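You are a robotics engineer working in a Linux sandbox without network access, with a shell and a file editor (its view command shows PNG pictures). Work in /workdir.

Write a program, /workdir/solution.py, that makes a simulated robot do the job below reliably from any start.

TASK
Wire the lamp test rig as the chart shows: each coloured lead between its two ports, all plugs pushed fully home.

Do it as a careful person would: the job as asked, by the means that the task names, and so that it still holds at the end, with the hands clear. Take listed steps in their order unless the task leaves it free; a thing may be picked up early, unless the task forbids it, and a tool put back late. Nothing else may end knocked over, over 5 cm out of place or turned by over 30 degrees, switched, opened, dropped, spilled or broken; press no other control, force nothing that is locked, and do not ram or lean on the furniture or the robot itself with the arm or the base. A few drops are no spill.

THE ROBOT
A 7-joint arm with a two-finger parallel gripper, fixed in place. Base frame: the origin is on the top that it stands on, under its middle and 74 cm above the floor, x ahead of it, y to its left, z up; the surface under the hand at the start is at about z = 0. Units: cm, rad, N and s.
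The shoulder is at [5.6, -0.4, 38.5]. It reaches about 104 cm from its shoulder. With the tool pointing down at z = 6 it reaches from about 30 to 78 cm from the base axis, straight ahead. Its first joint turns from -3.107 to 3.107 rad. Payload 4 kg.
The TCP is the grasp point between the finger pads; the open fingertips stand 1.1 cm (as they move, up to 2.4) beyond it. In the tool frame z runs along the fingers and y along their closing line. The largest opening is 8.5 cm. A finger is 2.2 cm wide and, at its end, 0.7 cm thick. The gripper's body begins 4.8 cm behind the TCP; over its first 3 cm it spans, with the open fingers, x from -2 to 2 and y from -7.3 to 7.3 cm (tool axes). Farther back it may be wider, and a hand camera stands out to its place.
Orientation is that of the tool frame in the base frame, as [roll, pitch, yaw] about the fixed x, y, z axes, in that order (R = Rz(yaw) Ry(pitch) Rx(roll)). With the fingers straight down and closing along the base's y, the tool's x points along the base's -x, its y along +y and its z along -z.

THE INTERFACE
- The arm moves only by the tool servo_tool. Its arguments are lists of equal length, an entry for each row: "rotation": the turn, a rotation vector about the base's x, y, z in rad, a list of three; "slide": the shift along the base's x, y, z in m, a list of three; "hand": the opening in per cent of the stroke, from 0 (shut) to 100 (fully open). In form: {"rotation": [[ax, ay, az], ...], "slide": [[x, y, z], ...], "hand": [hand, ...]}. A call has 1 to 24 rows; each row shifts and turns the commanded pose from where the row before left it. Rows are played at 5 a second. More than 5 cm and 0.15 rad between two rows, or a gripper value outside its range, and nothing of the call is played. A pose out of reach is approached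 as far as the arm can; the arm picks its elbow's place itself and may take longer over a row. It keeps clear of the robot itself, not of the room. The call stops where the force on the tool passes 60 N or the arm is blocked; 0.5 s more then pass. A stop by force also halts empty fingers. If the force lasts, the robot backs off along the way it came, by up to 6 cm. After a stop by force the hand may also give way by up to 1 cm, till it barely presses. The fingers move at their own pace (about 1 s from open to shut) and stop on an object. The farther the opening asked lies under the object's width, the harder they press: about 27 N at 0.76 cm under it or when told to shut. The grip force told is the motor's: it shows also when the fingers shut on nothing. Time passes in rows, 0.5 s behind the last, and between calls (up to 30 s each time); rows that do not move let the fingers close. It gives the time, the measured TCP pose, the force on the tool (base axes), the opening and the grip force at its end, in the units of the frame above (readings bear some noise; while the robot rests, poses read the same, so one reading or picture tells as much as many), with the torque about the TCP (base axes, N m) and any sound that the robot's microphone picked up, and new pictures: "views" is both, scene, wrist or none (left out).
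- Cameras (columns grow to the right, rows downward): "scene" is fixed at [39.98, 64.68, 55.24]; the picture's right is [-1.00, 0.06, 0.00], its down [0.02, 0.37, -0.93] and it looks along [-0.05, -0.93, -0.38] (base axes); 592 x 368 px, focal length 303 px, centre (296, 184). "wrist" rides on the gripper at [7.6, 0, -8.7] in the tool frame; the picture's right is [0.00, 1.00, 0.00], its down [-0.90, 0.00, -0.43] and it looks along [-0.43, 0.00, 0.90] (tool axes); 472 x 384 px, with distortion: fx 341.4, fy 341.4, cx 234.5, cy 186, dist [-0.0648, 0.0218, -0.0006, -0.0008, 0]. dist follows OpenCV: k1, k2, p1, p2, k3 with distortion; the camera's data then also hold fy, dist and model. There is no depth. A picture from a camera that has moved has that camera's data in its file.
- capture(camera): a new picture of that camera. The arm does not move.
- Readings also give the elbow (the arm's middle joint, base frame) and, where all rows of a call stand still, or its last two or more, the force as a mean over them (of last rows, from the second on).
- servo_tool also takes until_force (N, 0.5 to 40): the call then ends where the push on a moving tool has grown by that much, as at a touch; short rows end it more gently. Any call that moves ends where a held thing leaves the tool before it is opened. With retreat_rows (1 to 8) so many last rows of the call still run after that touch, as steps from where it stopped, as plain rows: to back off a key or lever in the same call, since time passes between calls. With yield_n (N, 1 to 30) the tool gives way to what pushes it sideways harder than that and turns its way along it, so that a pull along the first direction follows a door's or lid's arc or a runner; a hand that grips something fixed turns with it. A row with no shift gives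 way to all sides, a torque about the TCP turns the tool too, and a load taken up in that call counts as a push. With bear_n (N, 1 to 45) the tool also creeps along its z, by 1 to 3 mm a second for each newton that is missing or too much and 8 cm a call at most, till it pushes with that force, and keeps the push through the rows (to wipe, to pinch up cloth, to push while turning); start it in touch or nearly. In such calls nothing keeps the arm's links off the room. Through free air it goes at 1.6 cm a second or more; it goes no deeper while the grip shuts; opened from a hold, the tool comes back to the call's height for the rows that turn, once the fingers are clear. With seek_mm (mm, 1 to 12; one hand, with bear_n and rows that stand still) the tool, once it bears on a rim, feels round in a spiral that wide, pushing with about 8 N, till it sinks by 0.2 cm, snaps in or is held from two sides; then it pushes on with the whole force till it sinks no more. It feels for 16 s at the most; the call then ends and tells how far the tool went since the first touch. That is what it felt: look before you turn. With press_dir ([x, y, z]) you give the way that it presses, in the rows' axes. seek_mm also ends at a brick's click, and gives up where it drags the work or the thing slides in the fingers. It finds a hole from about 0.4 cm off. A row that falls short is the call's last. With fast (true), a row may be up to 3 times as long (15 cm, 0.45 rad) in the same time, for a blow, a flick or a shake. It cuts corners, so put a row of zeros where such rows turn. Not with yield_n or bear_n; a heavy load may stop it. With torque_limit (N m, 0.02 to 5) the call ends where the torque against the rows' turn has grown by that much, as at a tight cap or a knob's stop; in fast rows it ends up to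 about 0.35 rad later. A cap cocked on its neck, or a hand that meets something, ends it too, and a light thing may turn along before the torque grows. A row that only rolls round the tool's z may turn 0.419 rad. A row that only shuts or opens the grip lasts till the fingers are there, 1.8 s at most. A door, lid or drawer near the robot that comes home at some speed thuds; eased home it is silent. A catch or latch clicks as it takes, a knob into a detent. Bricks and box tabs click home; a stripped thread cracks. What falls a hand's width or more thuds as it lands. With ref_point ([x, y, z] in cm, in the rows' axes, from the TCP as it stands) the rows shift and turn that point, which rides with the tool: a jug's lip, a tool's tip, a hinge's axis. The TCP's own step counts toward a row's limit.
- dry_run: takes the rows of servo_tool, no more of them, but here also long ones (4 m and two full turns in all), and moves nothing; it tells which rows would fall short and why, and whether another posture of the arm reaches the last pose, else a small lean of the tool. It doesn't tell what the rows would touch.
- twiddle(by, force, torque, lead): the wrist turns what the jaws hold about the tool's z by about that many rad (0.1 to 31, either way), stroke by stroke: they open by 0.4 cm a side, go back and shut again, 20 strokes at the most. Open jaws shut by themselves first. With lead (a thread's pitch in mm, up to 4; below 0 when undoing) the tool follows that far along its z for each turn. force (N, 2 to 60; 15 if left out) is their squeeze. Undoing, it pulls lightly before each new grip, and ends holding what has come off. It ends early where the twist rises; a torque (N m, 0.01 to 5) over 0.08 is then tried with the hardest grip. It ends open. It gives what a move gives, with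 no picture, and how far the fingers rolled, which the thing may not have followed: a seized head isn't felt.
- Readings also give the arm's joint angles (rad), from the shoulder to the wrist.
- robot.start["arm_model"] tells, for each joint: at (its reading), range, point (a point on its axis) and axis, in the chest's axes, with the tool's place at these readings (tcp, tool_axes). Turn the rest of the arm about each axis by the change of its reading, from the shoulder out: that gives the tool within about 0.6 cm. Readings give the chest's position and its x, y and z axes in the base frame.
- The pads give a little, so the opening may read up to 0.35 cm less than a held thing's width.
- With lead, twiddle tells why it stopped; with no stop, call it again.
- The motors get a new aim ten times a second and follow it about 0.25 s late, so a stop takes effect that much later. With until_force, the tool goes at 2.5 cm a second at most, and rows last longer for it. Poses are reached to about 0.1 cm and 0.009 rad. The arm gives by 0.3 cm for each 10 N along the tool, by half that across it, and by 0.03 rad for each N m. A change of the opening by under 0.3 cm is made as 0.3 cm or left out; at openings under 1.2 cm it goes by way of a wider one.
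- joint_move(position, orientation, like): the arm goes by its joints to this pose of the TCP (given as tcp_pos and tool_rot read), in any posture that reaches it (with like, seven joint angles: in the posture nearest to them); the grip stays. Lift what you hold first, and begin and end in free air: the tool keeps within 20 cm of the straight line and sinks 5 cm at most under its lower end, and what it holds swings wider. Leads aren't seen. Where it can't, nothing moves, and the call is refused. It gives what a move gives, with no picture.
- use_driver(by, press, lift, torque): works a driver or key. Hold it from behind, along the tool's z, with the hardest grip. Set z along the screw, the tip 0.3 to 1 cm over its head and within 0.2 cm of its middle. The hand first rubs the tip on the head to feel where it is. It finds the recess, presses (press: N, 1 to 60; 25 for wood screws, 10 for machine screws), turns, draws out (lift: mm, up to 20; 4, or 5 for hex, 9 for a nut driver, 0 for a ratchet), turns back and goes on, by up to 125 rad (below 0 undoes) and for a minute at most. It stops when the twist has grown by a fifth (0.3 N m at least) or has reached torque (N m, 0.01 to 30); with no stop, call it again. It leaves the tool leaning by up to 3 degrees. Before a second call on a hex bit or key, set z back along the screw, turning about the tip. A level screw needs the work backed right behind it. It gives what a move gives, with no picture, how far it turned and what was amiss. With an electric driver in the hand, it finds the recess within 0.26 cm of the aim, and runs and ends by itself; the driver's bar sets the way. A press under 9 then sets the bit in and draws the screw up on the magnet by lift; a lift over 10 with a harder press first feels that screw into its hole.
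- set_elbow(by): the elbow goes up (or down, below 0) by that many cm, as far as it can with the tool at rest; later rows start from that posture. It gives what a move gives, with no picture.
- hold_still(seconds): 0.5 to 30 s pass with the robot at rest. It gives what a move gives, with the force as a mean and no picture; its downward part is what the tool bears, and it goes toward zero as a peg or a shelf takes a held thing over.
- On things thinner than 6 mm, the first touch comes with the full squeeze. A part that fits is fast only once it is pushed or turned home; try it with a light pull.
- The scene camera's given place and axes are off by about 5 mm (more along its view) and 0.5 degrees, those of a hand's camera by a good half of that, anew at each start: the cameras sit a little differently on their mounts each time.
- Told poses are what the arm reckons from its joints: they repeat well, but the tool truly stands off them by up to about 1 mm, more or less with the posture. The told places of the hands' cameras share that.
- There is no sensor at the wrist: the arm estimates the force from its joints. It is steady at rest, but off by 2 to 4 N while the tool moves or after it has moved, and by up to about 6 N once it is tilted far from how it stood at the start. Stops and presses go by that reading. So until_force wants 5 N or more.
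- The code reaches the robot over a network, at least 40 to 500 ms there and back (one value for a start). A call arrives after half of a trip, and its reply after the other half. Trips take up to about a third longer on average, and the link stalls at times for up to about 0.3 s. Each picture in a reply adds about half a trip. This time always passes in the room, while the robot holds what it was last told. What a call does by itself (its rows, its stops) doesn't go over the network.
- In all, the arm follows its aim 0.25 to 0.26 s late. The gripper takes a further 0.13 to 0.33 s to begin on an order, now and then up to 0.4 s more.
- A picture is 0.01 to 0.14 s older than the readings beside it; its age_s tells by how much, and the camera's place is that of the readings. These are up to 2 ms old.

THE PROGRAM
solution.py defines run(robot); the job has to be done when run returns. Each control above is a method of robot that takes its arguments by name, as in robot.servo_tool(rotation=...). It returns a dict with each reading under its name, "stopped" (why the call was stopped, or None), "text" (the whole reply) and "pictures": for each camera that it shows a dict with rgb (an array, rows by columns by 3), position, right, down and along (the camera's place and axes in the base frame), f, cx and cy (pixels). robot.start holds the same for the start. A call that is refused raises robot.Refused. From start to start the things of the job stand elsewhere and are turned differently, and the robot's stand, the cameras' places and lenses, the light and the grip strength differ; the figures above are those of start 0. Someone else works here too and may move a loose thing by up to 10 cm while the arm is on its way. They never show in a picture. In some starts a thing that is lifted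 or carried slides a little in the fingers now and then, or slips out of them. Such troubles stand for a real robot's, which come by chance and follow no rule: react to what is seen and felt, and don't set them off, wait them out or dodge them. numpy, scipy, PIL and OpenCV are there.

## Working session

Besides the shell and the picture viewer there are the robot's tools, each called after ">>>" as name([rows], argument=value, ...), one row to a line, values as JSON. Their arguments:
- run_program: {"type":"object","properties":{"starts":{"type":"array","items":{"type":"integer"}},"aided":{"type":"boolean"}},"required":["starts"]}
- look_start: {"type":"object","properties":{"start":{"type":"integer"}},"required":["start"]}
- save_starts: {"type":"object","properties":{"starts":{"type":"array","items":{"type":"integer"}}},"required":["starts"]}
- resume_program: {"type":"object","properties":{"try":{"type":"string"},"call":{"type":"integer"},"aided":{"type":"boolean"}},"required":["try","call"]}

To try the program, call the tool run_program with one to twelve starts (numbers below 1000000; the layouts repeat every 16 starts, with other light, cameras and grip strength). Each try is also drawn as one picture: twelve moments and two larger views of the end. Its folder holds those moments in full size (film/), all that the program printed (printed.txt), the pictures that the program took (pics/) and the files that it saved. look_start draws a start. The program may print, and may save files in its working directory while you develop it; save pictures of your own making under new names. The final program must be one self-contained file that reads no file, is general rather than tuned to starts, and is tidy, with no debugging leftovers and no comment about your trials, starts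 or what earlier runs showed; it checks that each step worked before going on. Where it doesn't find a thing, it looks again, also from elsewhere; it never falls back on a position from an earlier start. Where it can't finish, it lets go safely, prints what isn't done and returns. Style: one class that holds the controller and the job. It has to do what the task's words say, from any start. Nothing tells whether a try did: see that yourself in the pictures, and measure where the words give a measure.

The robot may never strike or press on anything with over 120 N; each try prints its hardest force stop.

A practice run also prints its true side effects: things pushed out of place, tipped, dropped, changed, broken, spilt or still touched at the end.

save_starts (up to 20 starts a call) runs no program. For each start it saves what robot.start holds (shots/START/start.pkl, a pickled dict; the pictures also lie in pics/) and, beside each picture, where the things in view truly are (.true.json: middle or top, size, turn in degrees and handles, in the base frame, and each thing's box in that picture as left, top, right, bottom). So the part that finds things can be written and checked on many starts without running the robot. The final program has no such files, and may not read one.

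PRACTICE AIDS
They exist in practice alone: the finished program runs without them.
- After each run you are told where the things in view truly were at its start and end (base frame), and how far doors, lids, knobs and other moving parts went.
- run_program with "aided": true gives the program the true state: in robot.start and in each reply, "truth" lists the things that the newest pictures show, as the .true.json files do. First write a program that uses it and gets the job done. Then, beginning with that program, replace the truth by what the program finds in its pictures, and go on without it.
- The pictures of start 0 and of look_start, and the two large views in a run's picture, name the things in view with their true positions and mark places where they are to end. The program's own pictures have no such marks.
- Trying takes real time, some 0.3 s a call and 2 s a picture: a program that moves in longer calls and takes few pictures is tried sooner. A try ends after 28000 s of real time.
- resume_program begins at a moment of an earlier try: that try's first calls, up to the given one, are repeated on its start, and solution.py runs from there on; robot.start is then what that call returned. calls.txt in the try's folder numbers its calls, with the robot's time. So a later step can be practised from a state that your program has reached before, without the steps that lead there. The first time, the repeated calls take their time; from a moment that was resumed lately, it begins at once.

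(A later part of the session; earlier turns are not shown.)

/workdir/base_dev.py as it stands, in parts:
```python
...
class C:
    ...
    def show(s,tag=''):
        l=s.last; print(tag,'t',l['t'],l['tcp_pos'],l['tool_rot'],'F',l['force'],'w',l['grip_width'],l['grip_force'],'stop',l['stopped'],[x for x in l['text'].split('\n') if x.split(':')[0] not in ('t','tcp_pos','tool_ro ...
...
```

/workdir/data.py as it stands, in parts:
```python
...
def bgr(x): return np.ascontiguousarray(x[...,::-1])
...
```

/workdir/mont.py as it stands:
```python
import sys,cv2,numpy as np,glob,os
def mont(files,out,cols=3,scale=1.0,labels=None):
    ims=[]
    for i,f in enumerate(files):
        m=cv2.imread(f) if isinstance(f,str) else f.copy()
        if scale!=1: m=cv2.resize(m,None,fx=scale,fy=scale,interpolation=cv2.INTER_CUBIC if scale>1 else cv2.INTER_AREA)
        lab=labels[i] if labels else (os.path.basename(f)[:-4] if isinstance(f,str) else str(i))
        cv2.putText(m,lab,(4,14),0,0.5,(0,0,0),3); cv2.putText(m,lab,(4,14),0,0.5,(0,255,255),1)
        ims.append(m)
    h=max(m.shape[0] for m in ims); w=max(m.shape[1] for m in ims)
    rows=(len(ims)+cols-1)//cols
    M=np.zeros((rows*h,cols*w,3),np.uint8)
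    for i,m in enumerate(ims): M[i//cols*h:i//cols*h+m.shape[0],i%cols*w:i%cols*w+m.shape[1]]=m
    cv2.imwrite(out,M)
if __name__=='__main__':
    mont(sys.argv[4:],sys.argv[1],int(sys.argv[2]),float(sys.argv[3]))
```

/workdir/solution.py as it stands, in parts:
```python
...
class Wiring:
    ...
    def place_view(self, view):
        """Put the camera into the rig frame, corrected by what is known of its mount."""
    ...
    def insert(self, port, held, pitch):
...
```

>>> run_program(starts=[0], aided=true)

```text
start 0: the program ran to its end; ended at 1048 s after 451 calls; force stops 0; side effects: none; picture: runs/016_start0/film.png
truly, at the start (base frame, cm): red test lead middle [59.0, -14.2, 0.3]; red banana plug middle [59.0, -32.4, 0.7], turned 12.0 degrees; red banana plug middle [59.0, 3.9, 0.7], turned 6.0 degrees; yellow test lead middle [51.0, -17.0, 0.3]; yellow banana plug middle [50.5, 1.1, 0.7], turned -32.0 degrees; green test lead middle [66.1, -13.1, 0.3]; green banana plug middle [66.5, -31.2, 0.7], turned -21.0 degrees; green banana plug middle [65.8, 5.0, 0.7], turned -51.0 degrees; blue test lead middle [55.5, -16.8, 0.3]; blue banana plug middle [55.6, -34.9, 0.7], turned -168.0 degrees; blue banana plug middle [55.4, 1.3, 0.7], turned -170.0 degrees; black test lead middle [64.1, -19.9, 0.3]; black banana plug middle [63.9, -38.0, 0.7], turned -23.0 degrees; black banana plug middle [64.2, -1.7, 0.7], turned -52.0 degrees; wiring chart middle [24.9, -17.9, 15.4], turned 95.0 degrees; address label middle [40.5, -52.5, 7.5], turned 90.0 degrees
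truly, at the end (base frame, cm): red test lead middle [60.9, -26.2, 1.5]; red banana plug middle [49.5, -35.7, 4.2], turned 98.0 degrees; red banana plug middle [61.1, -9.6, 0.7], turned 17.0 degrees; yellow test lead middle [58.4, -15.9, 1.8]; yellow banana plug middle [49.5, -22.7, 4.2], turned 117.0 degrees; yellow banana plug middle [49.6, -9.3, 4.2], turned 89.0 degrees; green test lead middle [66.0, -13.2, 0.3]; green banana plug middle [66.5, -31.3, 0.7], turned -30.0 degrees; green banana plug middle [65.8, 5.0, 0.7], turned -39.0 degrees; blue test lead middle [57.4, -7.6, 2.4]; blue banana plug middle [49.6, -18.1, 4.2], turned 90.0 degrees; blue banana plug middle [49.6, 3.7, 4.2], turned 90.0 degrees; black test lead middle [61.0, -24.1, 1.4]; black banana plug middle [49.5, -31.5, 4.2], turned -149.0 degrees; black banana plug middle [57.1, -10.3, 0.8], turned 102.0 degrees; wiring chart middle [24.9, -17.9, 15.4], turned 95.0 degrees
filled {9: 'blue', 4: 'blue', 3: 'yellow', 6: 'yellow', 1: 'black', 0: 'red'}
```

```bash
cd /workdir && cut -c1-210 runs/016_start0/log.txt | head -150
```

```text
[29 #9] chart True cal True [ 0.14 -0.16  0.03 -0.    0.    0.  ]
[37 #11] == yellow 3 [  3.02 -18.8    0.65] 1.63 0.78
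[37 #11] shift [0.   0.   0.   0.28 1.8  0.08] [ 11.   -21.75   0.     1.55   0.     0.  ]
[43 #12] refine [-0.07  0.12  0.  ] -0.02 0.85
[51 #12] grip 0.01 1.33 26.90
[55 #12]    STOP stopped in row 10: the force on the tool changed by as much as was asked; the commanded po [  9.48 -21.23   1.36   1.56  -0.01   0.05] [-1.5, 0.0, -0.8]
[70 #14] == yellow 6 [ 2.36 13.44  0.65] -1.34 0.84
[70 #14] shift [ 1.7   0.    0.   -0.35  1.8   0.08] [ 7.   21.25  0.   -1.34  0.    0.  ]
[74 #15] refine [ 0.13 -0.14  0.  ] 0.00 0.79
[80 #15] take failed 0.32 None
[94 #17] == blue 9 [ 7.93 16.4   0.65] -1.56 0.89
[94 #17] grasp [0.15 0.   0.   0.   2.3  0.1 ] 0.55
[98 #18] refine [-0.08 -0.09  0.  ] 0.00 0.85
[104 #18] take failed 0.29 None
[117 #20] == yellow 6 [ 2.34 13.44  0.65] -1.36 0.84
[117 #20] shift [ 1.7   0.    0.   -0.35  1.8   0.08] [ 7.   21.25  0.   -1.36  0.    0.  ]
[122 #21] refine [ 0.15 -0.16  0.  ] 0.02 0.77
[130 #21]    STOP stopped in row 2: the held thing left the tool; the commanded pose is now the measured one [ 3.06 11.67  1.22 -1.36 -0.01 -0.35] [-1.2, 1.4, 0.3]
[130 #21] grip 0.24 0.00 20.70
[130 #21] take failed 0.24 stopped in row 2: the held thing left the tool; the commanded pose is now the measured one
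[144 #23] == blue 9 [ 7.91 16.4   0.65] -1.56 0.89
[144 #23] grasp [0.15 0.   0.   0.   2.3  0.1 ] 0.55
[149 #24] refine [-0.08 -0.08  0.  ] 0.00 0.84
[156 #24] grip -0.06 1.27 26.90
[156 #24] held [-0.14  0.   -0.59] true [-0.4   0.04 -0.64] tilt 90
[166 #24] front True None 1.27
[167 #25] standoff [ 0.01  0.04 -0.03 -0.   -0.   -0.  ] true [-0.38 -0.02 -0.62] tilt 90
[171 #26] touch [ 0.   -0.02  0.01 -0.   -0.   -0.  ] [-0.28 -0.07  0.01  0.    0.   -0.  ] [0.5, -0.9, -0.6] None
[181 #26] 6:2/0.43 8:5/0.50 11:4/0.82 14:10/0.99 17:13/1.04 20:11/1.46 snap:15/1.47 [-1.47 -0.04 -0.02  0.01  0.01  0.  ] [14.8, -2.2, -2.5]
[198 #28] == blue 4 [12.03 -8.04  0.65] 1.19 0.82
[198 #28] shift [ 0.6   0.    0.   -0.    2.3   0.46] [10.   -0.75  0.    1.19  0.    0.  ]
[202 #29] refine [-0.06  0.07  0.  ] -0.02 0.78
[210 #29] grip 0.03 1.27 26.50
[230 #31] == blue 4 [10.29 -1.38  0.65] 0.80 0.89
[230 #31] grasp [0.15 0.   0.   0.   2.3  0.1 ] 0.55
[234 #32] refine [-0.15  0.06  0.  ] -0.02 0.85
[241 #32] grip -0.01 1.27 26.40
[241 #32] held [-0.25 -0.   -0.54] true [-0.59  0.   -0.59] tilt 90
[250 #32] front True None 1.27
[252 #33] standoff [ 0.09 -0.03  0.    0.01  0.   -0.  ] true [-0.57  0.01 -0.54] tilt 90
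[256 #34] touch [ 0.    0.04 -0.01  0.01  0.   -0.  ] [-0.17 -0.1   0.03 -0.   -0.01  0.  ] [1.9, 0.4, -0.5] None
[267 #34] 6:3/0.27 8:5/0.34 11:3/0.70 14:10/0.82 17:13/0.88 20:15/0.94 22:12/1.33 snap:13/1.33 [-1.33 -0.04  0.    0.    0.    0.01] [13.4, -0.8, -0.8]
[283 #36] == yellow 3 [  9.62 -21.42   0.65] 1.76 0.83
[283 #36] grasp [0.15 0.   0.   0.   2.3  0.1 ] 0.55
[289 #37] refine [-0.05  0.06  0.  ] 0.00 0.86
[296 #37] grip -0.06 1.27 27.40
[296 #37] held [-0.1  -0.   -0.57] true [-0.42 -0.02 -0.62] tilt 90
[309 #37] front True None 1.27
[311 #38] standoff [ 0.05 -0.01 -0.07 -0.   -0.    0.  ] true [-0.47 -0.07 -0.54] tilt 90
[315 #39] touch [ 0.   -0.02 -0.02 -0.   -0.    0.  ] [-0.17 -0.06 -0.01 -0.    0.   -0.  ] [1.7, 0.7, 0.0] None
[326 #39] 6:3/0.27 8:5/0.34 11:2/0.66 14:8/0.78 17:11/0.85 20:14/0.91 22:10/1.34 snap:13/1.32 [-1.32 -0.05 -0.03  0.01  0.01  0.  ] [13.0, -1.1, 0.5]
[343 #41] == yellow 6 [ 1.91 14.77  0.65] -0.86 0.75
[343 #41] shift [ 1.7   0.    0.4  -0.07  1.8   0.08] [ 7.   15.25  0.   -0.86  0.    0.  ]
[347 #42] refine [ 0.04 -0.08  0.  ] 0.00 0.74
[354 #42] grip -0.06 1.27 27.50
[372 #44] == yellow 6 [ 6.91 15.36  0.65] -0.84 0.89
[372 #44] grasp [0.15 0.   0.   0.   2.3  0.1 ] 0.55
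[375 #45] refine [-0.09 -0.1   0.  ] 0.00 0.84
[383 #45] grip -0.08 1.36 26.70
[383 #45] held [-0.24 -0.   -0.61] true [-0.48 -0.04 -0.66] tilt 90
[393 #45] front True None 1.36
[395 #46] standoff [ 0.08 -0.1  -0.19 -0.    0.   -0.  ] true [-0.46 -0.06 -0.7 ] tilt 90
[400 #47] touch [ 0.   -0.12 -0.12 -0.    0.   -0.  ] [-0.23 -0.04 -0.    0.   -0.    0.  ] [1.2, -1.1, -1.4] None
[411 #47] 6:3/0.31 8:5/0.41 11:3/0.78 14:7/0.92 17:10/1.01 20:13/1.05 22:8/1.46 snap:10/1.46 [-1.46 -0.07 -0.04  0.    0.    0.01] [10.5, -2.3, 0.1]
[427 #49] == black 1 [ 15.42 -21.76   0.65] 1.60 0.88
[427 #49] grasp [0.15 0.   0.   0.   2.3  0.1 ] 0.55
[432 #50] refine [0.08 0.01 0.  ] 0.00 0.84
[439 #50] grip -0.09 1.27 26.90
[439 #50] held [-0.04  0.   -0.62] true [-0.32  0.05 -0.67] tilt 90
[451 #50] front True None 1.27
[452 #51] standoff [ 0.02 -0.01 -0.19  0.    0.    0.  ] true [-0.29 -0.07 -0.61] tilt 90
[457 #52] touch [ 0.   -0.01 -0.14  0.    0.    0.  ] [-0.27 -0.07  0.   -0.   -0.   -0.  ] [1.8, -0.2, -0.2] None
[466 #52] 6:4/0.38 8:2/0.73 11:7/0.87 14:10/0.90 17:12/0.98 20:10/1.42 snap:15/1.42 [-1.42 -0.06  0.02  0.   -0.   -0.  ] [15.0, 1.0, -0.3]
[482 #54] == black 5 [16.1  11.93  0.65] -1.49 0.86
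[482 #54] shift [ 0.    0.    0.   -0.    2.3   0.46] [ 7.5  12.25  0.   -1.49  0.    0.  ]
[486 #55] refine [-0.01 -0.05  0.  ] 0.00 0.81
[494 #55] grip -0.09 1.27 27.10
[515 #57] == black 5 [ 7.54 12.29  0.65] -1.19 0.87
[515 #57] grasp [0.15 0.   0.   0.   2.3  0.1 ] 0.55
[519 #58] refine [-0.05 -0.11  0.  ] 0.00 0.82
[526 #58] grip -0.08 1.27 26.90
[526 #58] held [-0.21 -0.   -0.61] true [-0.38 -0.03 -0.76] tilt 82
[538 #58] front True None 1.27
[539 #59] standoff [-0.   -0.   -0.23 -0.    0.   -0.01] true [-0.33 -0.06 -0.74] tilt 82
[544 #60] touch [ 0.    0.02 -0.18 -0.    0.   -0.01] [-0.19 -0.03  0.11  0.   -0.    0.  ] [2.2, 1.0, 1.3] None
[546 #60] 6:4/0.22 8:6/0.23 [-0.23 -0.02  0.13  0.01  0.    0.01] [6.3, -1.0, 3.3]
[566 #62] == black 5 [8.98 4.99 0.65] -0.69 0.75
[566 #62] shift [ 0.    0.    0.   -0.    2.3   0.46] [ 7.5   3.25  0.   -0.69  0.    0.  ]
[569 #63] refine [-0.21 -0.03  0.  ] 0.00 0.73
[577 #63] grip -0.10 1.33 27.10
[594 #65] == black 5 [7.59 3.51 0.65] -0.54 0.82
[594 #65] grasp [0.15 0.   0.   0.   2.3  0.1 ] 0.55
[596 #66] refine [-0.12 -0.13  0.  ] 0.04 0.75
[604 #66] grip -0.09 1.27 27.00
[604 #66] held [-0.16 -0.   -0.6 ] true [-0.38  0.02 -0.75] tilt 79
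[612 #66] front True None 1.27
[614 #67] standoff [-0.11 -0.   -0.2  -0.    0.   -0.  ] true [-0.29 -0.06 -0.8 ] tilt 79
[618 #68] touch [ 0.    0.03 -0.21 -0.    0.   -0.  ] [-0.12 -0.05  0.12 -0.   -0.01 -0.  ] [2.0, 0.9, 1.0] None
[621 #68] 6:4/0.15 8:5/0.19 [-0.19 -0.03  0.16  0.01  0.   -0.  ] [5.1, -1.1, 2.8]
[643 #70] == black 5 [8.9  4.61 0.65] -0.65 0.78
[643 #70] grasp [0.15 0.   0.   0.   2.3  0.1 ] 0.55
[645 #71] refine [-0.18 -0.04  0.  ] 0.00 0.73
[651 #71]    STOP stopped in row 8: the force on the tool changed by as much as was asked; the commanded pos [ 8.89  4.54  0.21 -0.65  0.   -0.  ] [-0.6, 1.4, 2.5]
[653 #71] grip 0.11 1.27 26.80
[653 #71] held [-0.01  0.   -0.5 ] true [-0.36  0.02 -0.65] tilt 82
[661 #71] front True None 1.27
[663 #72] standoff [-0.12  0.03 -0.02  0.    0.   -0.  ] true [-0.32 -0.03 -0.62] tilt 82
[667 #73] touch [ 0.    0.05 -0.02  0.    0.   -0.  ] [-0.19 -0.06  0.18  0.   -0.   -0.  ] [3.9, 1.2, 2.4] None
[670 #73] 6:6/0.23 8:7/0.27 [-0.27 -0.06  0.17  0.    0.    0.  ] [7.4, 0.2, 1.9]
[678 #73]    STOP stopped in row 9: the force on the tool changed by as much as was asked; the commanded pos [ 8.95  2.14  0.39  0.    0.01 -0.  ] [-1.2, 1.7, 2.3]
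[690 #75] == black 5 [8.95 3.41 0.65] -0.50 0.76
[690 #75] shift [ 0.    0.    0.   -0.    2.3   0.08] [ 7.5   3.25  0.   -0.5   0.    0.  ]
[693 #76] refine [-0.27 -0.03  0.  ] 0.00 0.69
[700 #76] grip 0.03 1.40 26.90
[717 #78] == black 5 [7.42 3.38 0.65] -0.48 0.83
[717 #78] grasp [0.15 0.   0.   0.   2.3  0.1 ] 0.55
[720 #79] refine [-0.13 -0.04  0.  ] 0.01 0.76
[727 #79] grip -0.08 1.27 26.60
[727 #79] held [ 0.03 -0.   -0.6 ] true [-0.14 -0.01 -0.75] tilt 83
[735 #79] front True None 1.27
[737 #80] standoff [-0.12  0.11 -0.04  0.    0.   -0.  ] true [-0.08 -0.05 -0.74] tilt 83
[741 #81] touch [ 0.    0.11 -0.04  0.    0.   -0.  ] [-0.37 -0.06  0.17  0.01 -0.   -0.  ] [2.4, 1.3, 1.2] None
[752 #81] 6:7/0.46 8:8/0.50 11:10/0.51 14:12/0.58 17:14/0.70 20:17/0.71 22:18/0.71 24:18/0.72 [-0.72 -0.05  0.14  0.01  0.    0.  ] [18.4, -2.7, 0.9]
[761 #81]    STOP stopped in row 9: the force on the tool changed by as much as was asked; the commanded pos [ 8.95  2.17  0.39 -0.    0.    0.  ] [-0.7, 0.6, 1.7]
[772 #83] == black 5 [8.96 3.27 0.65] -0.48 0.77
[772 #83] shift [ 0.    0.    0.   -0.    2.3   0.08] [ 7.5   3.25  0.   -0.48  0.    0.  ]
[775 #84] refine [-0.19 -0.05  0.  ] 0.00 0.66
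[782 #84] grip -0.01 1.36 27.00
[800 #86] == black 5 [7.58 3.28 0.65] -0.45 0.82
[800 #86] grasp [0.15 0.   0.   0.   2.3  0.1 ] 0.55
[802 #87] refine [-0.13  0.    0.  ] -0.02 0.76
[810 #87] grip -0.05 1.27 26.30
[810 #87] held [ 0.05  0.   -0.59] true [-0.21 -0.06 -0.74] tilt 84
[818 #87] front True None 1.27
[820 #88] standoff [-0.2   0.05  0.01 -0.    0.    0.  ] true [-0.18 -0.01 -0.68] tilt 84
[824 #89] touch [ 0.    0.06 -0.05 -0.    0.    0.  ] [-0.32 -0.06  0.13  0.   -0.01 -0.  ] [1.4, -0.8, 0.8] None
[835 #89] 6:4/0.36 8:6/0.40 11:8/0.45 14:10/0.50 17:12/0.63 20:15/0.63 22:17/0.64 24:19/0.64 [-0.64 -0.02  0.13  0.01 -0.   -0.  ] [19.4, -3.0, 0.4]
[844 #89]    STOP stopped in row 9: the force on the tool changed by as much as was asked; the commanded pos [ 8.96  2.18  0.41  0.    0.   -0.  ] [-2.3, 1.0, 1.2]
[855 #91] == black 5 [9.02 3.3  0.65] -0.48 0.76
[855 #91] shift [ 0.    0.    0.   -0.    2.3   0.08] [ 7.5   3.25  0.   -0.48  0.    0.  ]
[858 #92] refine [-0.37 -0.02  0.  ] 0.00 0.67
[866 #92] grip -0.06 1.36 26.60
[884 #94] == black 5 [7.45 3.29 0.65] -0.45 0.82
[884 #94] grasp [0.15 0.   0.   0.   2.3  0.1 ] 0.55
[886 #95] refine [-0.16 -0.    0.  ] 0.00 0.76
[894 #95] grip -0.05 1.27 26.60
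[894 #95] held [ 0.05  0.   -0.57] true [-0.18 -0.05 -0.72] tilt 84
[902 #95] front True None 1.27
[903 #96] standoff [-0.19  0.11 -0.08  0.01  0.   -0.  ] true [-0.09 -0.05 -0.65] tilt 84
[908 #97] touch [ 0.    0.06 -0.13  0.01  0.   -0.  ] [-0.34 -0.07  0.14  0.   -0.   -0.01] [2.5, -0.6, -0.1] None
```

```bash
cd /workdir && cat >> data.py <<'E'
def load(run,W):
    f=glob.glob(f'runs/{run}*/data.pkl')[0]
    d=pickle.load(open(f,'rb')); w=W(SimpleNamespace(start=d['start'])); w.origin,w.heading,w.mount,w.chart=d['origin'],d['heading'],d['mount'],d['chart']
    return w,[None]+[w.place_view(v) for v in d['V']]
E
cat > show.py <<'E'
import sys
from solution import *; from data import *
# show.py run cols scale crop(x0,x1,y0,y1|-) idx...
w,V=load(sys.argv[1],Wiring); c=sys.argv[4]; idx=[int(i) for i in sys.argv[5:]]
sl=np.s_[:,:] if c=='-' else (lambda a:np.s_[a[2]:a[3],a[0]:a[1]])([int(x) for x in c.split(',')])
mont([bgr(V[i].rgb[sl]) for i in idx],'v/a.png',int(sys.argv[2]),float(sys.argv[3]),[str(i) for i in idx])
E
python3 show.py 016 6 2.6 185,285,150,350 25 38 51 59 67 88 26 39 52 60 68 89; cp v/a.png v/b.png; python3 show.py 016 3 1.2 - 53 56 57 61 69 78
```

```text
(no output)
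```

View /workdir/v/b.png

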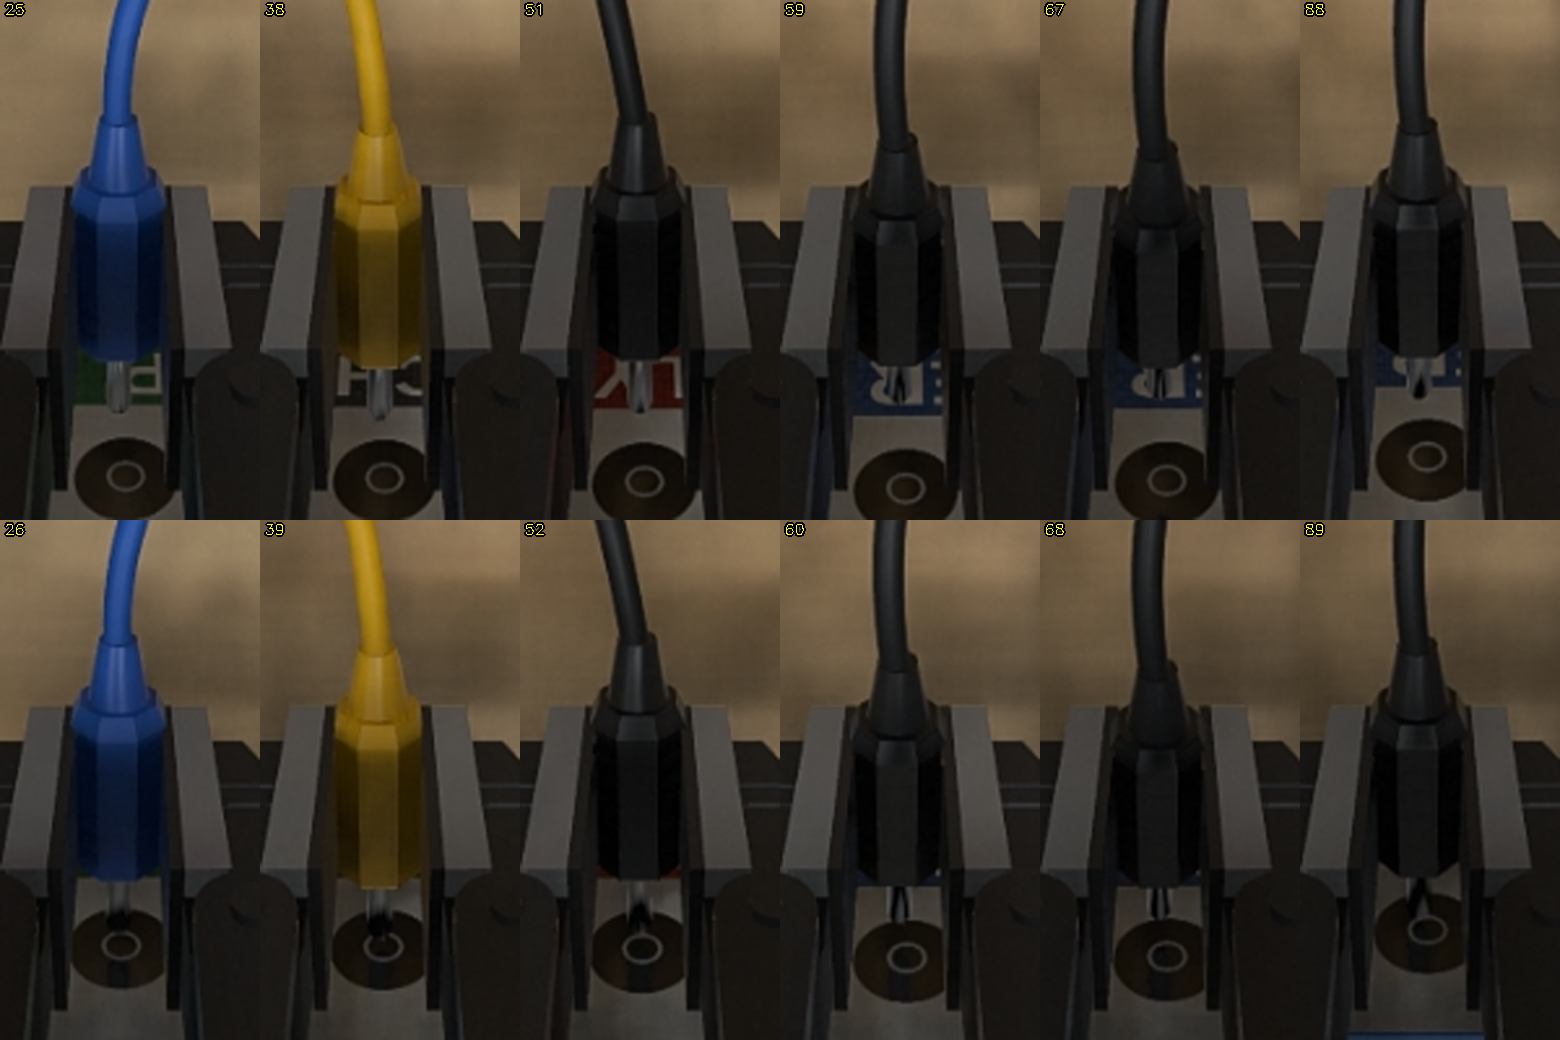

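View /workdir/v/a.png

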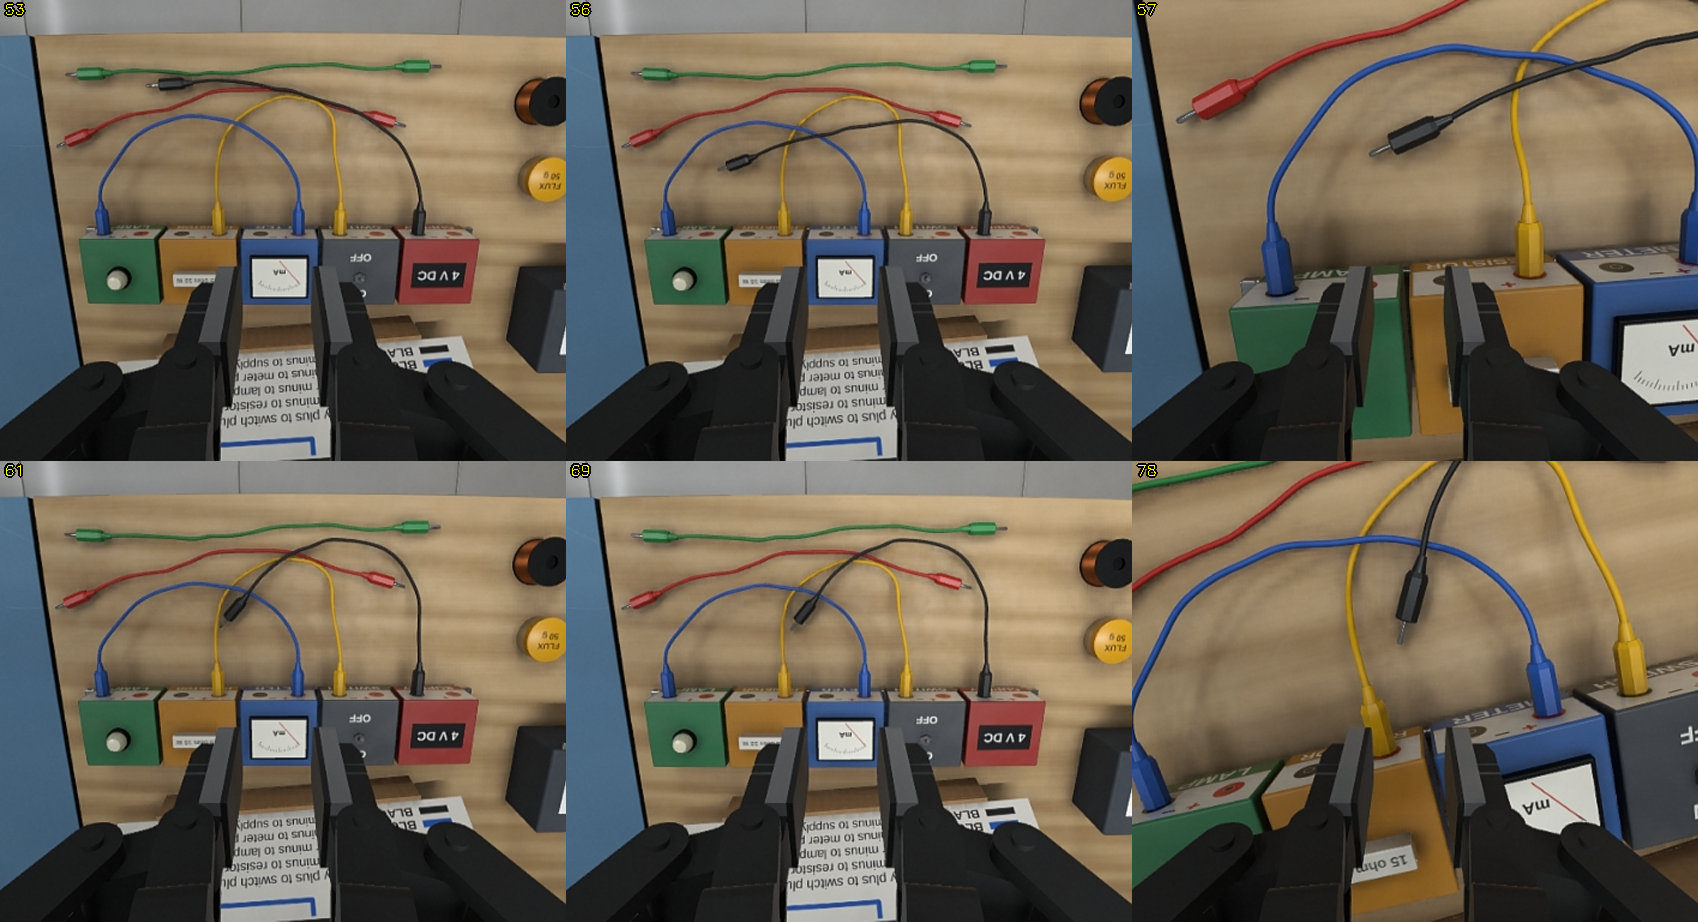

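```bash
cd /workdir && python3 - <<'E'
import sys; sys.path.insert(0,'/workdir')
from solution import *; from data import *
w,V=load('016',Wiring)
ims=[]
for i in (25,38,51):
    x=V[i].rgb[180:320,200:260].astype(np.float32); x=np.uint8(np.clip(255*(x/x.max())**0.7,0,255)); ims.append(cv2.resize(bgr(x),None,fx=6,fy=6,interpolation=cv2.INTER_CUBIC))
for f,box in (('runs/003_start0/pics/013_wrist.png',(270,40,470,130)),('runs/003_start0/pics/009_wrist.png',(250,5,410,85))):
    x=cv2.imread(f)[box[1]:box[3],box[0]:box[2]]; x=cv2.resize(np.rot90(x,-1),None,fx=4.2,fy=4.2,interpolation=cv2.INTER_CUBIC); ims.append(x)
mont(ims,'v/a.png',5,1)
E
```

```text
(no output)
```

View /workdir/v/a.png

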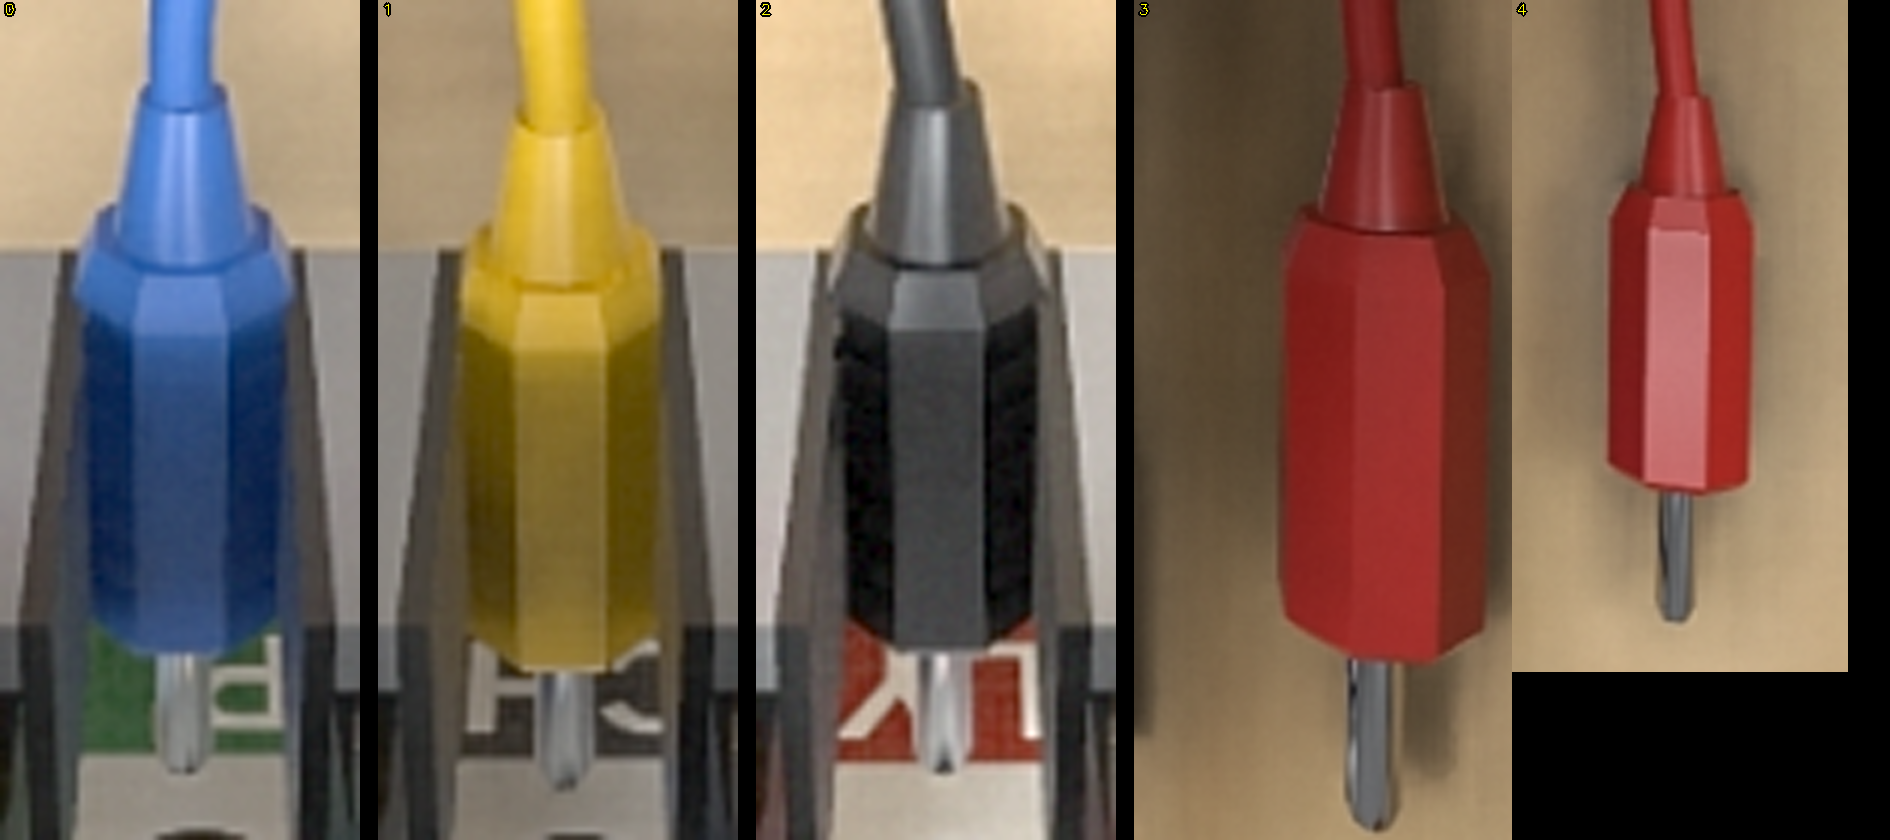

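```bash
cd /workdir && ls && wc -l src/*.py && cat build.sh && cat src/00_head.py src/10_motion.py
```

```text
base_dev.py
build.sh
crop.py
data.py
geo.py
kin.py
lib.py
mont.py
pics
runs
shots
show.py
solution.py
src
start0
t_coarse.py
t_plan.py
t_plugs.py
t_ports.py
truth.py
v
  117 src/00_head.py
  157 src/10_motion.py
   47 src/20_rig.py
   44 src/25_ports.py
   52 src/30_chart.py
   85 src/40_bench.py
  127 src/50_grasp.py
   84 src/60_handle.py
   81 src/70_insert.py
   71 src/80_job.py
   45 src/dev_collect.py
   36 src/dev_run.py
  946 total
#!/bin/bash
# usage: build.sh [extra tail files]
cd /workdir; cat src/[0-8]*.py > lib.py; cat lib.py "${@:-src/90_run.py}" > solution.py
"""Wire the lamp test rig as its chart shows.

The job is worked out in the rig's own frame: the origin lies on the bench under the middle of the
front panel, x points out of the panel, y runs from the supply to the lamp and z is up (cm, rad).
A pose of the hand is [x, y, z, yaw, pitch, roll] of the point midway between the fingertips.
At yaw 0 the hand camera is on the side away from the rig and a held plug points at the panel.
"""
from itertools import product
from types import SimpleNamespace

import cv2
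import numpy as np
from scipy.optimize import least_squares
from scipy.spatial.transform import Rotation

# The rig: five boxes in a row, each with a plus and a minus port.
BOX_PITCH, BOX_WIDTH, BOX_DEPTH, BOX_TOP = 8.8, 8.3, 8.0, 6.3
BOX_TINTS = [(0.85, -0.1, -0.3), (0.0, 0.03, -0.4), (-0.45, 0.45, -0.25), (0.35, -0.9, 0.0), (-0.6, -0.4, -0.25)]
WOOD_TINT = (0.2, -0.35, 0.1)
PORT_Y = np.array([(box - 2) * BOX_PITCH + side for box in range(5) for side in (-2.1, 2.1)])
PORT_Z, PORT_RADIUS = 4.2, 0.85
RIG_END = 2 * BOX_PITCH + BOX_WIDTH / 2
PORT_NAMES = [f"{box} {sign}" for box in ("supply", "switch", "meter", "resistor", "lamp") for sign in "+-"]
CHART_TINTS = {"red": (0.9, 0.0), "yellow": (0.25, -0.9), "green": (-0.6, -0.35), "blue": (-0.4, 0.55), "black": (0, 0)}

# The plugs, and the plan view of the bench in which they are sought.
PLUG_RADIUS, BODY, PIN, CABLE_RADIUS, CABLE_LENGTH = 0.65, 2.8, 1.4, 0.2, 31.0
BENCH_EDGE = 21.5
CELL, MAP_CORNER, MAP_SHAPE = 0.08, np.array([-6.0, -40.0]), (400, 1000)

# The hand and the arm.
TIP, STROKE = 2.4, 8.5
FINGERS_DOWN = np.diag([1.0, -1.0, -1.0])
CAMERA_PLACE, CAMERA_LEAN = np.array([7.6, 0.0, -8.7 - TIP]), 0.445
READY_OPENING, MAX_STRETCH, MAX_TWIST = 2.3, 71.0, 2.8
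MOUNT_DOUBT = np.array([0.4, 0.4, 0.6, 0.01, 0.01, 0.01])
JOINT_GIVE = np.array([0.7, 0.7, 0.7, 0.7, 3.6, 3.6, 3.6]) * 1e-3


def turn_z(angle):
    c, s = np.cos(angle), np.sin(angle)
    return np.array([[c, -s, 0.0], [s, c, 0.0], [0.0, 0.0, 1.0]])


def wrap(angle):
    return (angle + np.pi) % (2 * np.pi) - np.pi


def tool_axes(yaw, pitch, roll):
    """Fingers down, rolled about the level x axis, then pitched so that the hand leans to the camera's side."""
    return Rotation.from_euler("ZXY", [yaw, roll, pitch]).as_matrix() @ FINGERS_DOWN


def level(yaw):
    return np.array([np.cos(yaw), np.sin(yaw), 0.0])


def clearance(pose, opening, points):
    """Least distance of points from the outline of the hand and its camera; below zero inside it."""
    x, y, z = ((points - pose[:3]) @ tool_axes(*pose[3:])).T
    half_x = np.interp(-z, [3.4, 3.7, 9.7, 10.0], [1.1, 2.0, 2.0, 5.7])
    half_y = np.interp(-z, [0, 1.05, 4.7, 5.2, 9.7], [*(opening / 2 + np.array([0.75, 1.45, 2.9, 3.15])), 6.9])
    hand = np.max([abs(x) - half_x, abs(y) - half_y, z], axis=0)
    camera = np.max([abs(x - 7.5) - 3.2, abs(y) - 4.5, z + 9.3], axis=0)
    return np.min(np.minimum(hand, camera), initial=np.inf)


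def project(view, points):
    """Pixels of points; those behind the camera or far to its side land outside the picture."""
    local = (np.asarray(points, float) - view.position) @ view.axes
    depth = np.maximum(local[..., 2], 1e-6)
    x, y = np.clip(local[..., 0] / depth, -2, 2), np.clip(local[..., 1] / depth, -2, 2)
    k1, k2, p1, p2, k3 = view.dist
    r = x * x + y * y
    gain = 1 + r * (k1 + r * (k2 + r * k3))
    u = x * gain + 2 * p1 * x * y + p2 * (r + 2 * x * x)
    v = y * gain + p1 * (r + 2 * y * y) + 2 * p2 * x * y
    return np.stack([u, v], -1) * view.focal + view.centre


def sample(view, image, points, outside=0.0):
    """Values of an image of this view at a two-dimensional array of points."""
    pixels = project(view, points).astype(np.float32)
    return cv2.remap(image, pixels[..., 0], pixels[..., 1], cv2.INTER_LINEAR, borderValue=(outside,) * 4)


def grid(origin, down, across, rows, columns):
    """Points at origin + row * down + column * across."""
    rows, columns = np.asarray(rows, float), np.asarray(columns, float)
    return np.asarray(origin, float) + rows[:, None, None] * down + columns[None, :, None] * across


def ramp(values, low, high):
    return np.clip((values - low) / (high - low), 0, 1)


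def backdrop(values, seen, width):
    """What is left of a plan view when all rises narrower than width are cut off."""
    square = np.ones((round(width / CELL) | 1,) * 2)
    low = cv2.erode(np.where(seen, cv2.blur(values, (3, 3)), np.float32(9)), square)
    return cv2.dilate(np.where(seen, low, np.float32(-9)), square)


def vertex(values):
    """Where the parabola through three values peaks, from the middle one."""
    return 0.5 * (values[0] - values[2]) / min(values[0] - 2 * values[1] + values[2], -1e-9)


def tints(rgb):
    """Log red/green, log blue/green and log brightness; shade changes only the last."""
    rgb = rgb.astype(np.float32) + 6
    return np.stack([np.log(rgb[..., 0] / rgb[..., 1]), np.log(rgb[..., 2] / rgb[..., 1]), np.log(rgb.mean(-1))], -1)


EX, EY, EZ = np.eye(3)


class Wiring:
    """Controller and job."""

    def __init__(self, robot):
        self.robot = robot
        self.reading = robot.start
        self.origin, self.heading = np.zeros(3), 0.0
        self.mount = np.zeros(6)
        self.opening = STROKE
        self.aim = self.tcp_pose()
        model = robot.start["arm_model"]
        self.shoulder = np.array([*model["point"][0][:2], model["point"][1][2]]) + robot.start["chest position"]
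        self.wrist_length = np.linalg.norm(np.subtract(model["tcp"], model["point"][5]))
        self.heard = ""
        self.wood = np.float32([*WOOD_TINT[:2], 4.8])
        self.chart, self.filled = {}, {}

    # ------------------------------------------------------------------ moving

    def tcp_pose(self):
        """Measured place and axes of the TCP in the base frame."""
        return np.array(self.reading["tcp_pos"]), Rotation.from_euler("xyz", self.reading["tool_rot"]).as_matrix()

    def to_base(self, pose):
        axes = turn_z(self.heading) @ tool_axes(*pose[3:])
        return self.origin + turn_z(self.heading) @ pose[:3] - TIP * axes[:, 2], axes

    def from_base(self, place, axes):
        back = turn_z(-self.heading)
        tip = back @ (place + TIP * axes[:, 2] - self.origin)
        yaw, roll, pitch = Rotation.from_matrix(back @ axes @ FINGERS_DOWN).as_euler("ZXY")
        return np.array([*tip, self.unwind(yaw, tip), pitch, roll])

    def pose(self):
        return self.from_base(*self.tcp_pose())

    def outward(self, point):
        """Direction from the arm's first joint to a point: the yaw at which the last joint is centred."""
        ray = np.asarray(point[:3]) - turn_z(-self.heading) @ (self.shoulder - self.origin)
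        return np.arctan2(ray[1], ray[0])

    def unwind(self, yaw, point):
        return self.outward(point) + wrap(yaw - self.outward(point))

    def stretch(self, pose):
        """Distance of the wrist from the shoulder."""
        place, axes = self.to_base(pose)
        return np.linalg.norm(place - self.wrist_length * axes[:, 2] - self.shoulder)

    def play(self, targets, rest=0, **options):
        """Send one row for each TCP pose of the base frame; False if the arm stopped early."""
        targets = list(targets) + [targets[-1]] * rest
        hand = float(np.clip(100 * self.opening / STROKE, 0, 100))
        for first in range(0, len(targets), 24):
            chain = [self.aim] + targets[first:first + 24]
            self.reading = self.robot.servo_tool(
                rotation=[Rotation.from_matrix(b[1] @ a[1].T).as_rotvec().tolist() for a, b in zip(chain, chain[1:])],
                slide=[((b[0] - a[0]) / 100).tolist() for a, b in zip(chain, chain[1:])],
                hand=[hand] * (len(chain) - 1), **options)
            self.heard += "".join(line for line in self.reading["text"].splitlines() if line.startswith("heard"))
            if self.reading["stopped"]:
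                self.aim = self.aim_after_stop(chain)
                return False
            self.aim = chain[-1]
        return True

    def aim_after_stop(self, chain):
        """The commanded pose after a stop: the measured one, or the nearest on the rows' line."""
        place, axes = self.tcp_pose()
        if "row's line" not in self.reading["stopped"]:
            return place, axes
        best = (np.inf, place, axes)
        for a, b in zip(chain, chain[1:]):
            step = b[0] - a[0]
            share = np.clip((place - a[0]) @ step / max(step @ step, 1e-9), 0, 1)
            turn = Rotation.from_matrix(b[1] @ a[1].T).as_rotvec()
            point = a[0] + share * step
            if np.linalg.norm(point - place) < best[0]:
                best = (np.linalg.norm(point - place), point, Rotation.from_rotvec(share * turn).as_matrix() @ a[1])
        return best[1:]

    def move(self, *poses, step=4.0, opening=None, **options):
        """Go through poses on straight lines, in rows of at most step cm."""
        if opening is not None:
            self.opening = opening
        last, targets = self.from_base(*self.aim), []
        for pose in poses:
            pose = np.array(pose, float)
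            pose[3] = self.unwind(pose[3], pose)
            change = pose - last
            turn = np.abs(change[3:]).sum()
            count = max(1, int(np.ceil(max((np.linalg.norm(change[:3]) + TIP * turn) / step, turn / 0.14))))
            targets += [self.to_base(last + change * (k + 1) / count) for k in range(count)]
            last = pose
        return self.play(targets, **options)

    def grip(self, opening, **options):
        self.opening = opening
        return self.play([self.aim], rest=1, **options)

    def reachable(self, pose):
        return self.stretch(pose) < MAX_STRETCH and abs(wrap(pose[3] - self.outward(pose))) < MAX_TWIST

    def rise(self, height):
        """Go straight up until the fingertips are at least this high."""
        place, axes = self.aim
        climb = height - (place + TIP * axes[:, 2])[2]
        if climb > 0.2:
            count = int(np.ceil(climb / 4))
            self.play([(place + EZ * climb * (k + 1) / count, axes) for k in range(count)])

    def swing(self, pose):
        """Go high over the bench by the joints, into the posture with the elbow up and the wrist unwound."""
        self.rise(40)
        place, axes = self.to_base(pose)
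        bearing = wrap(self.heading + self.outward(pose))
        self.reading = self.robot.joint_move(
            position=place.tolist(), orientation=Rotation.from_matrix(axes).as_euler("xyz").tolist(),
            like=[bearing, 0.6, 0, 1.3, 0, 1.2, wrap(pose[3] - self.outward(pose))])
        self.aim = self.tcp_pose()

    # ------------------------------------------------------------------ pictures

    @staticmethod
    def vantage(point, distance, yaw, slant, rise=0.2):
        """The pose that sees a point from this distance, slant off the vertical, rise above the picture's middle."""
        pitch = slant + rise - CAMERA_LEAN
        camera = point + distance * (np.sin(slant) * level(yaw) + np.cos(slant) * EZ)
        return np.array([*(camera - tool_axes(yaw, pitch, 0) @ CAMERA_PLACE), yaw, pitch, 0.0])

    def make_view(self, picture, on_hand=True):
        view = SimpleNamespace(
            rgb=np.asarray(picture["rgb"]), on_hand=on_hand, tcp=self.tcp_pose(), opening=self.reading["grip_width"],
            told=(np.array(picture["position"], float), np.array([picture[k] for k in ("right", "down", "along")], float).T),
            focal=np.array([picture["f"], picture.get("fy", picture["f"])]), centre=np.array([picture["cx"], picture["cy"]]),
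            dist=np.array(picture.get("dist", np.zeros(5)), float))
        return self.place_view(view)

    def place_view(self, view):
        """Put the camera into the rig frame, corrected by what is known of its mount."""
        position, axes = view.told
        if view.on_hand:
            position = position + axes @ self.mount[:3]
            axes = axes @ Rotation.from_rotvec(self.mount[3:]).as_matrix()
        back = turn_z(-self.heading)
        view.position, view.axes = back @ (position - self.origin), back @ axes
        return view

    def last_view(self):
        return self.make_view(self.reading["pictures"]["wrist"])

    def look(self, *poses, **options):
        """Move, come to rest and take a picture with the hand camera."""
        if not self.move(*poses, rest=2, views="wrist", **options) and "wrist" not in self.reading.get("pictures", {}):
            self.play([self.aim], views="wrist")
        return self.last_view()
```

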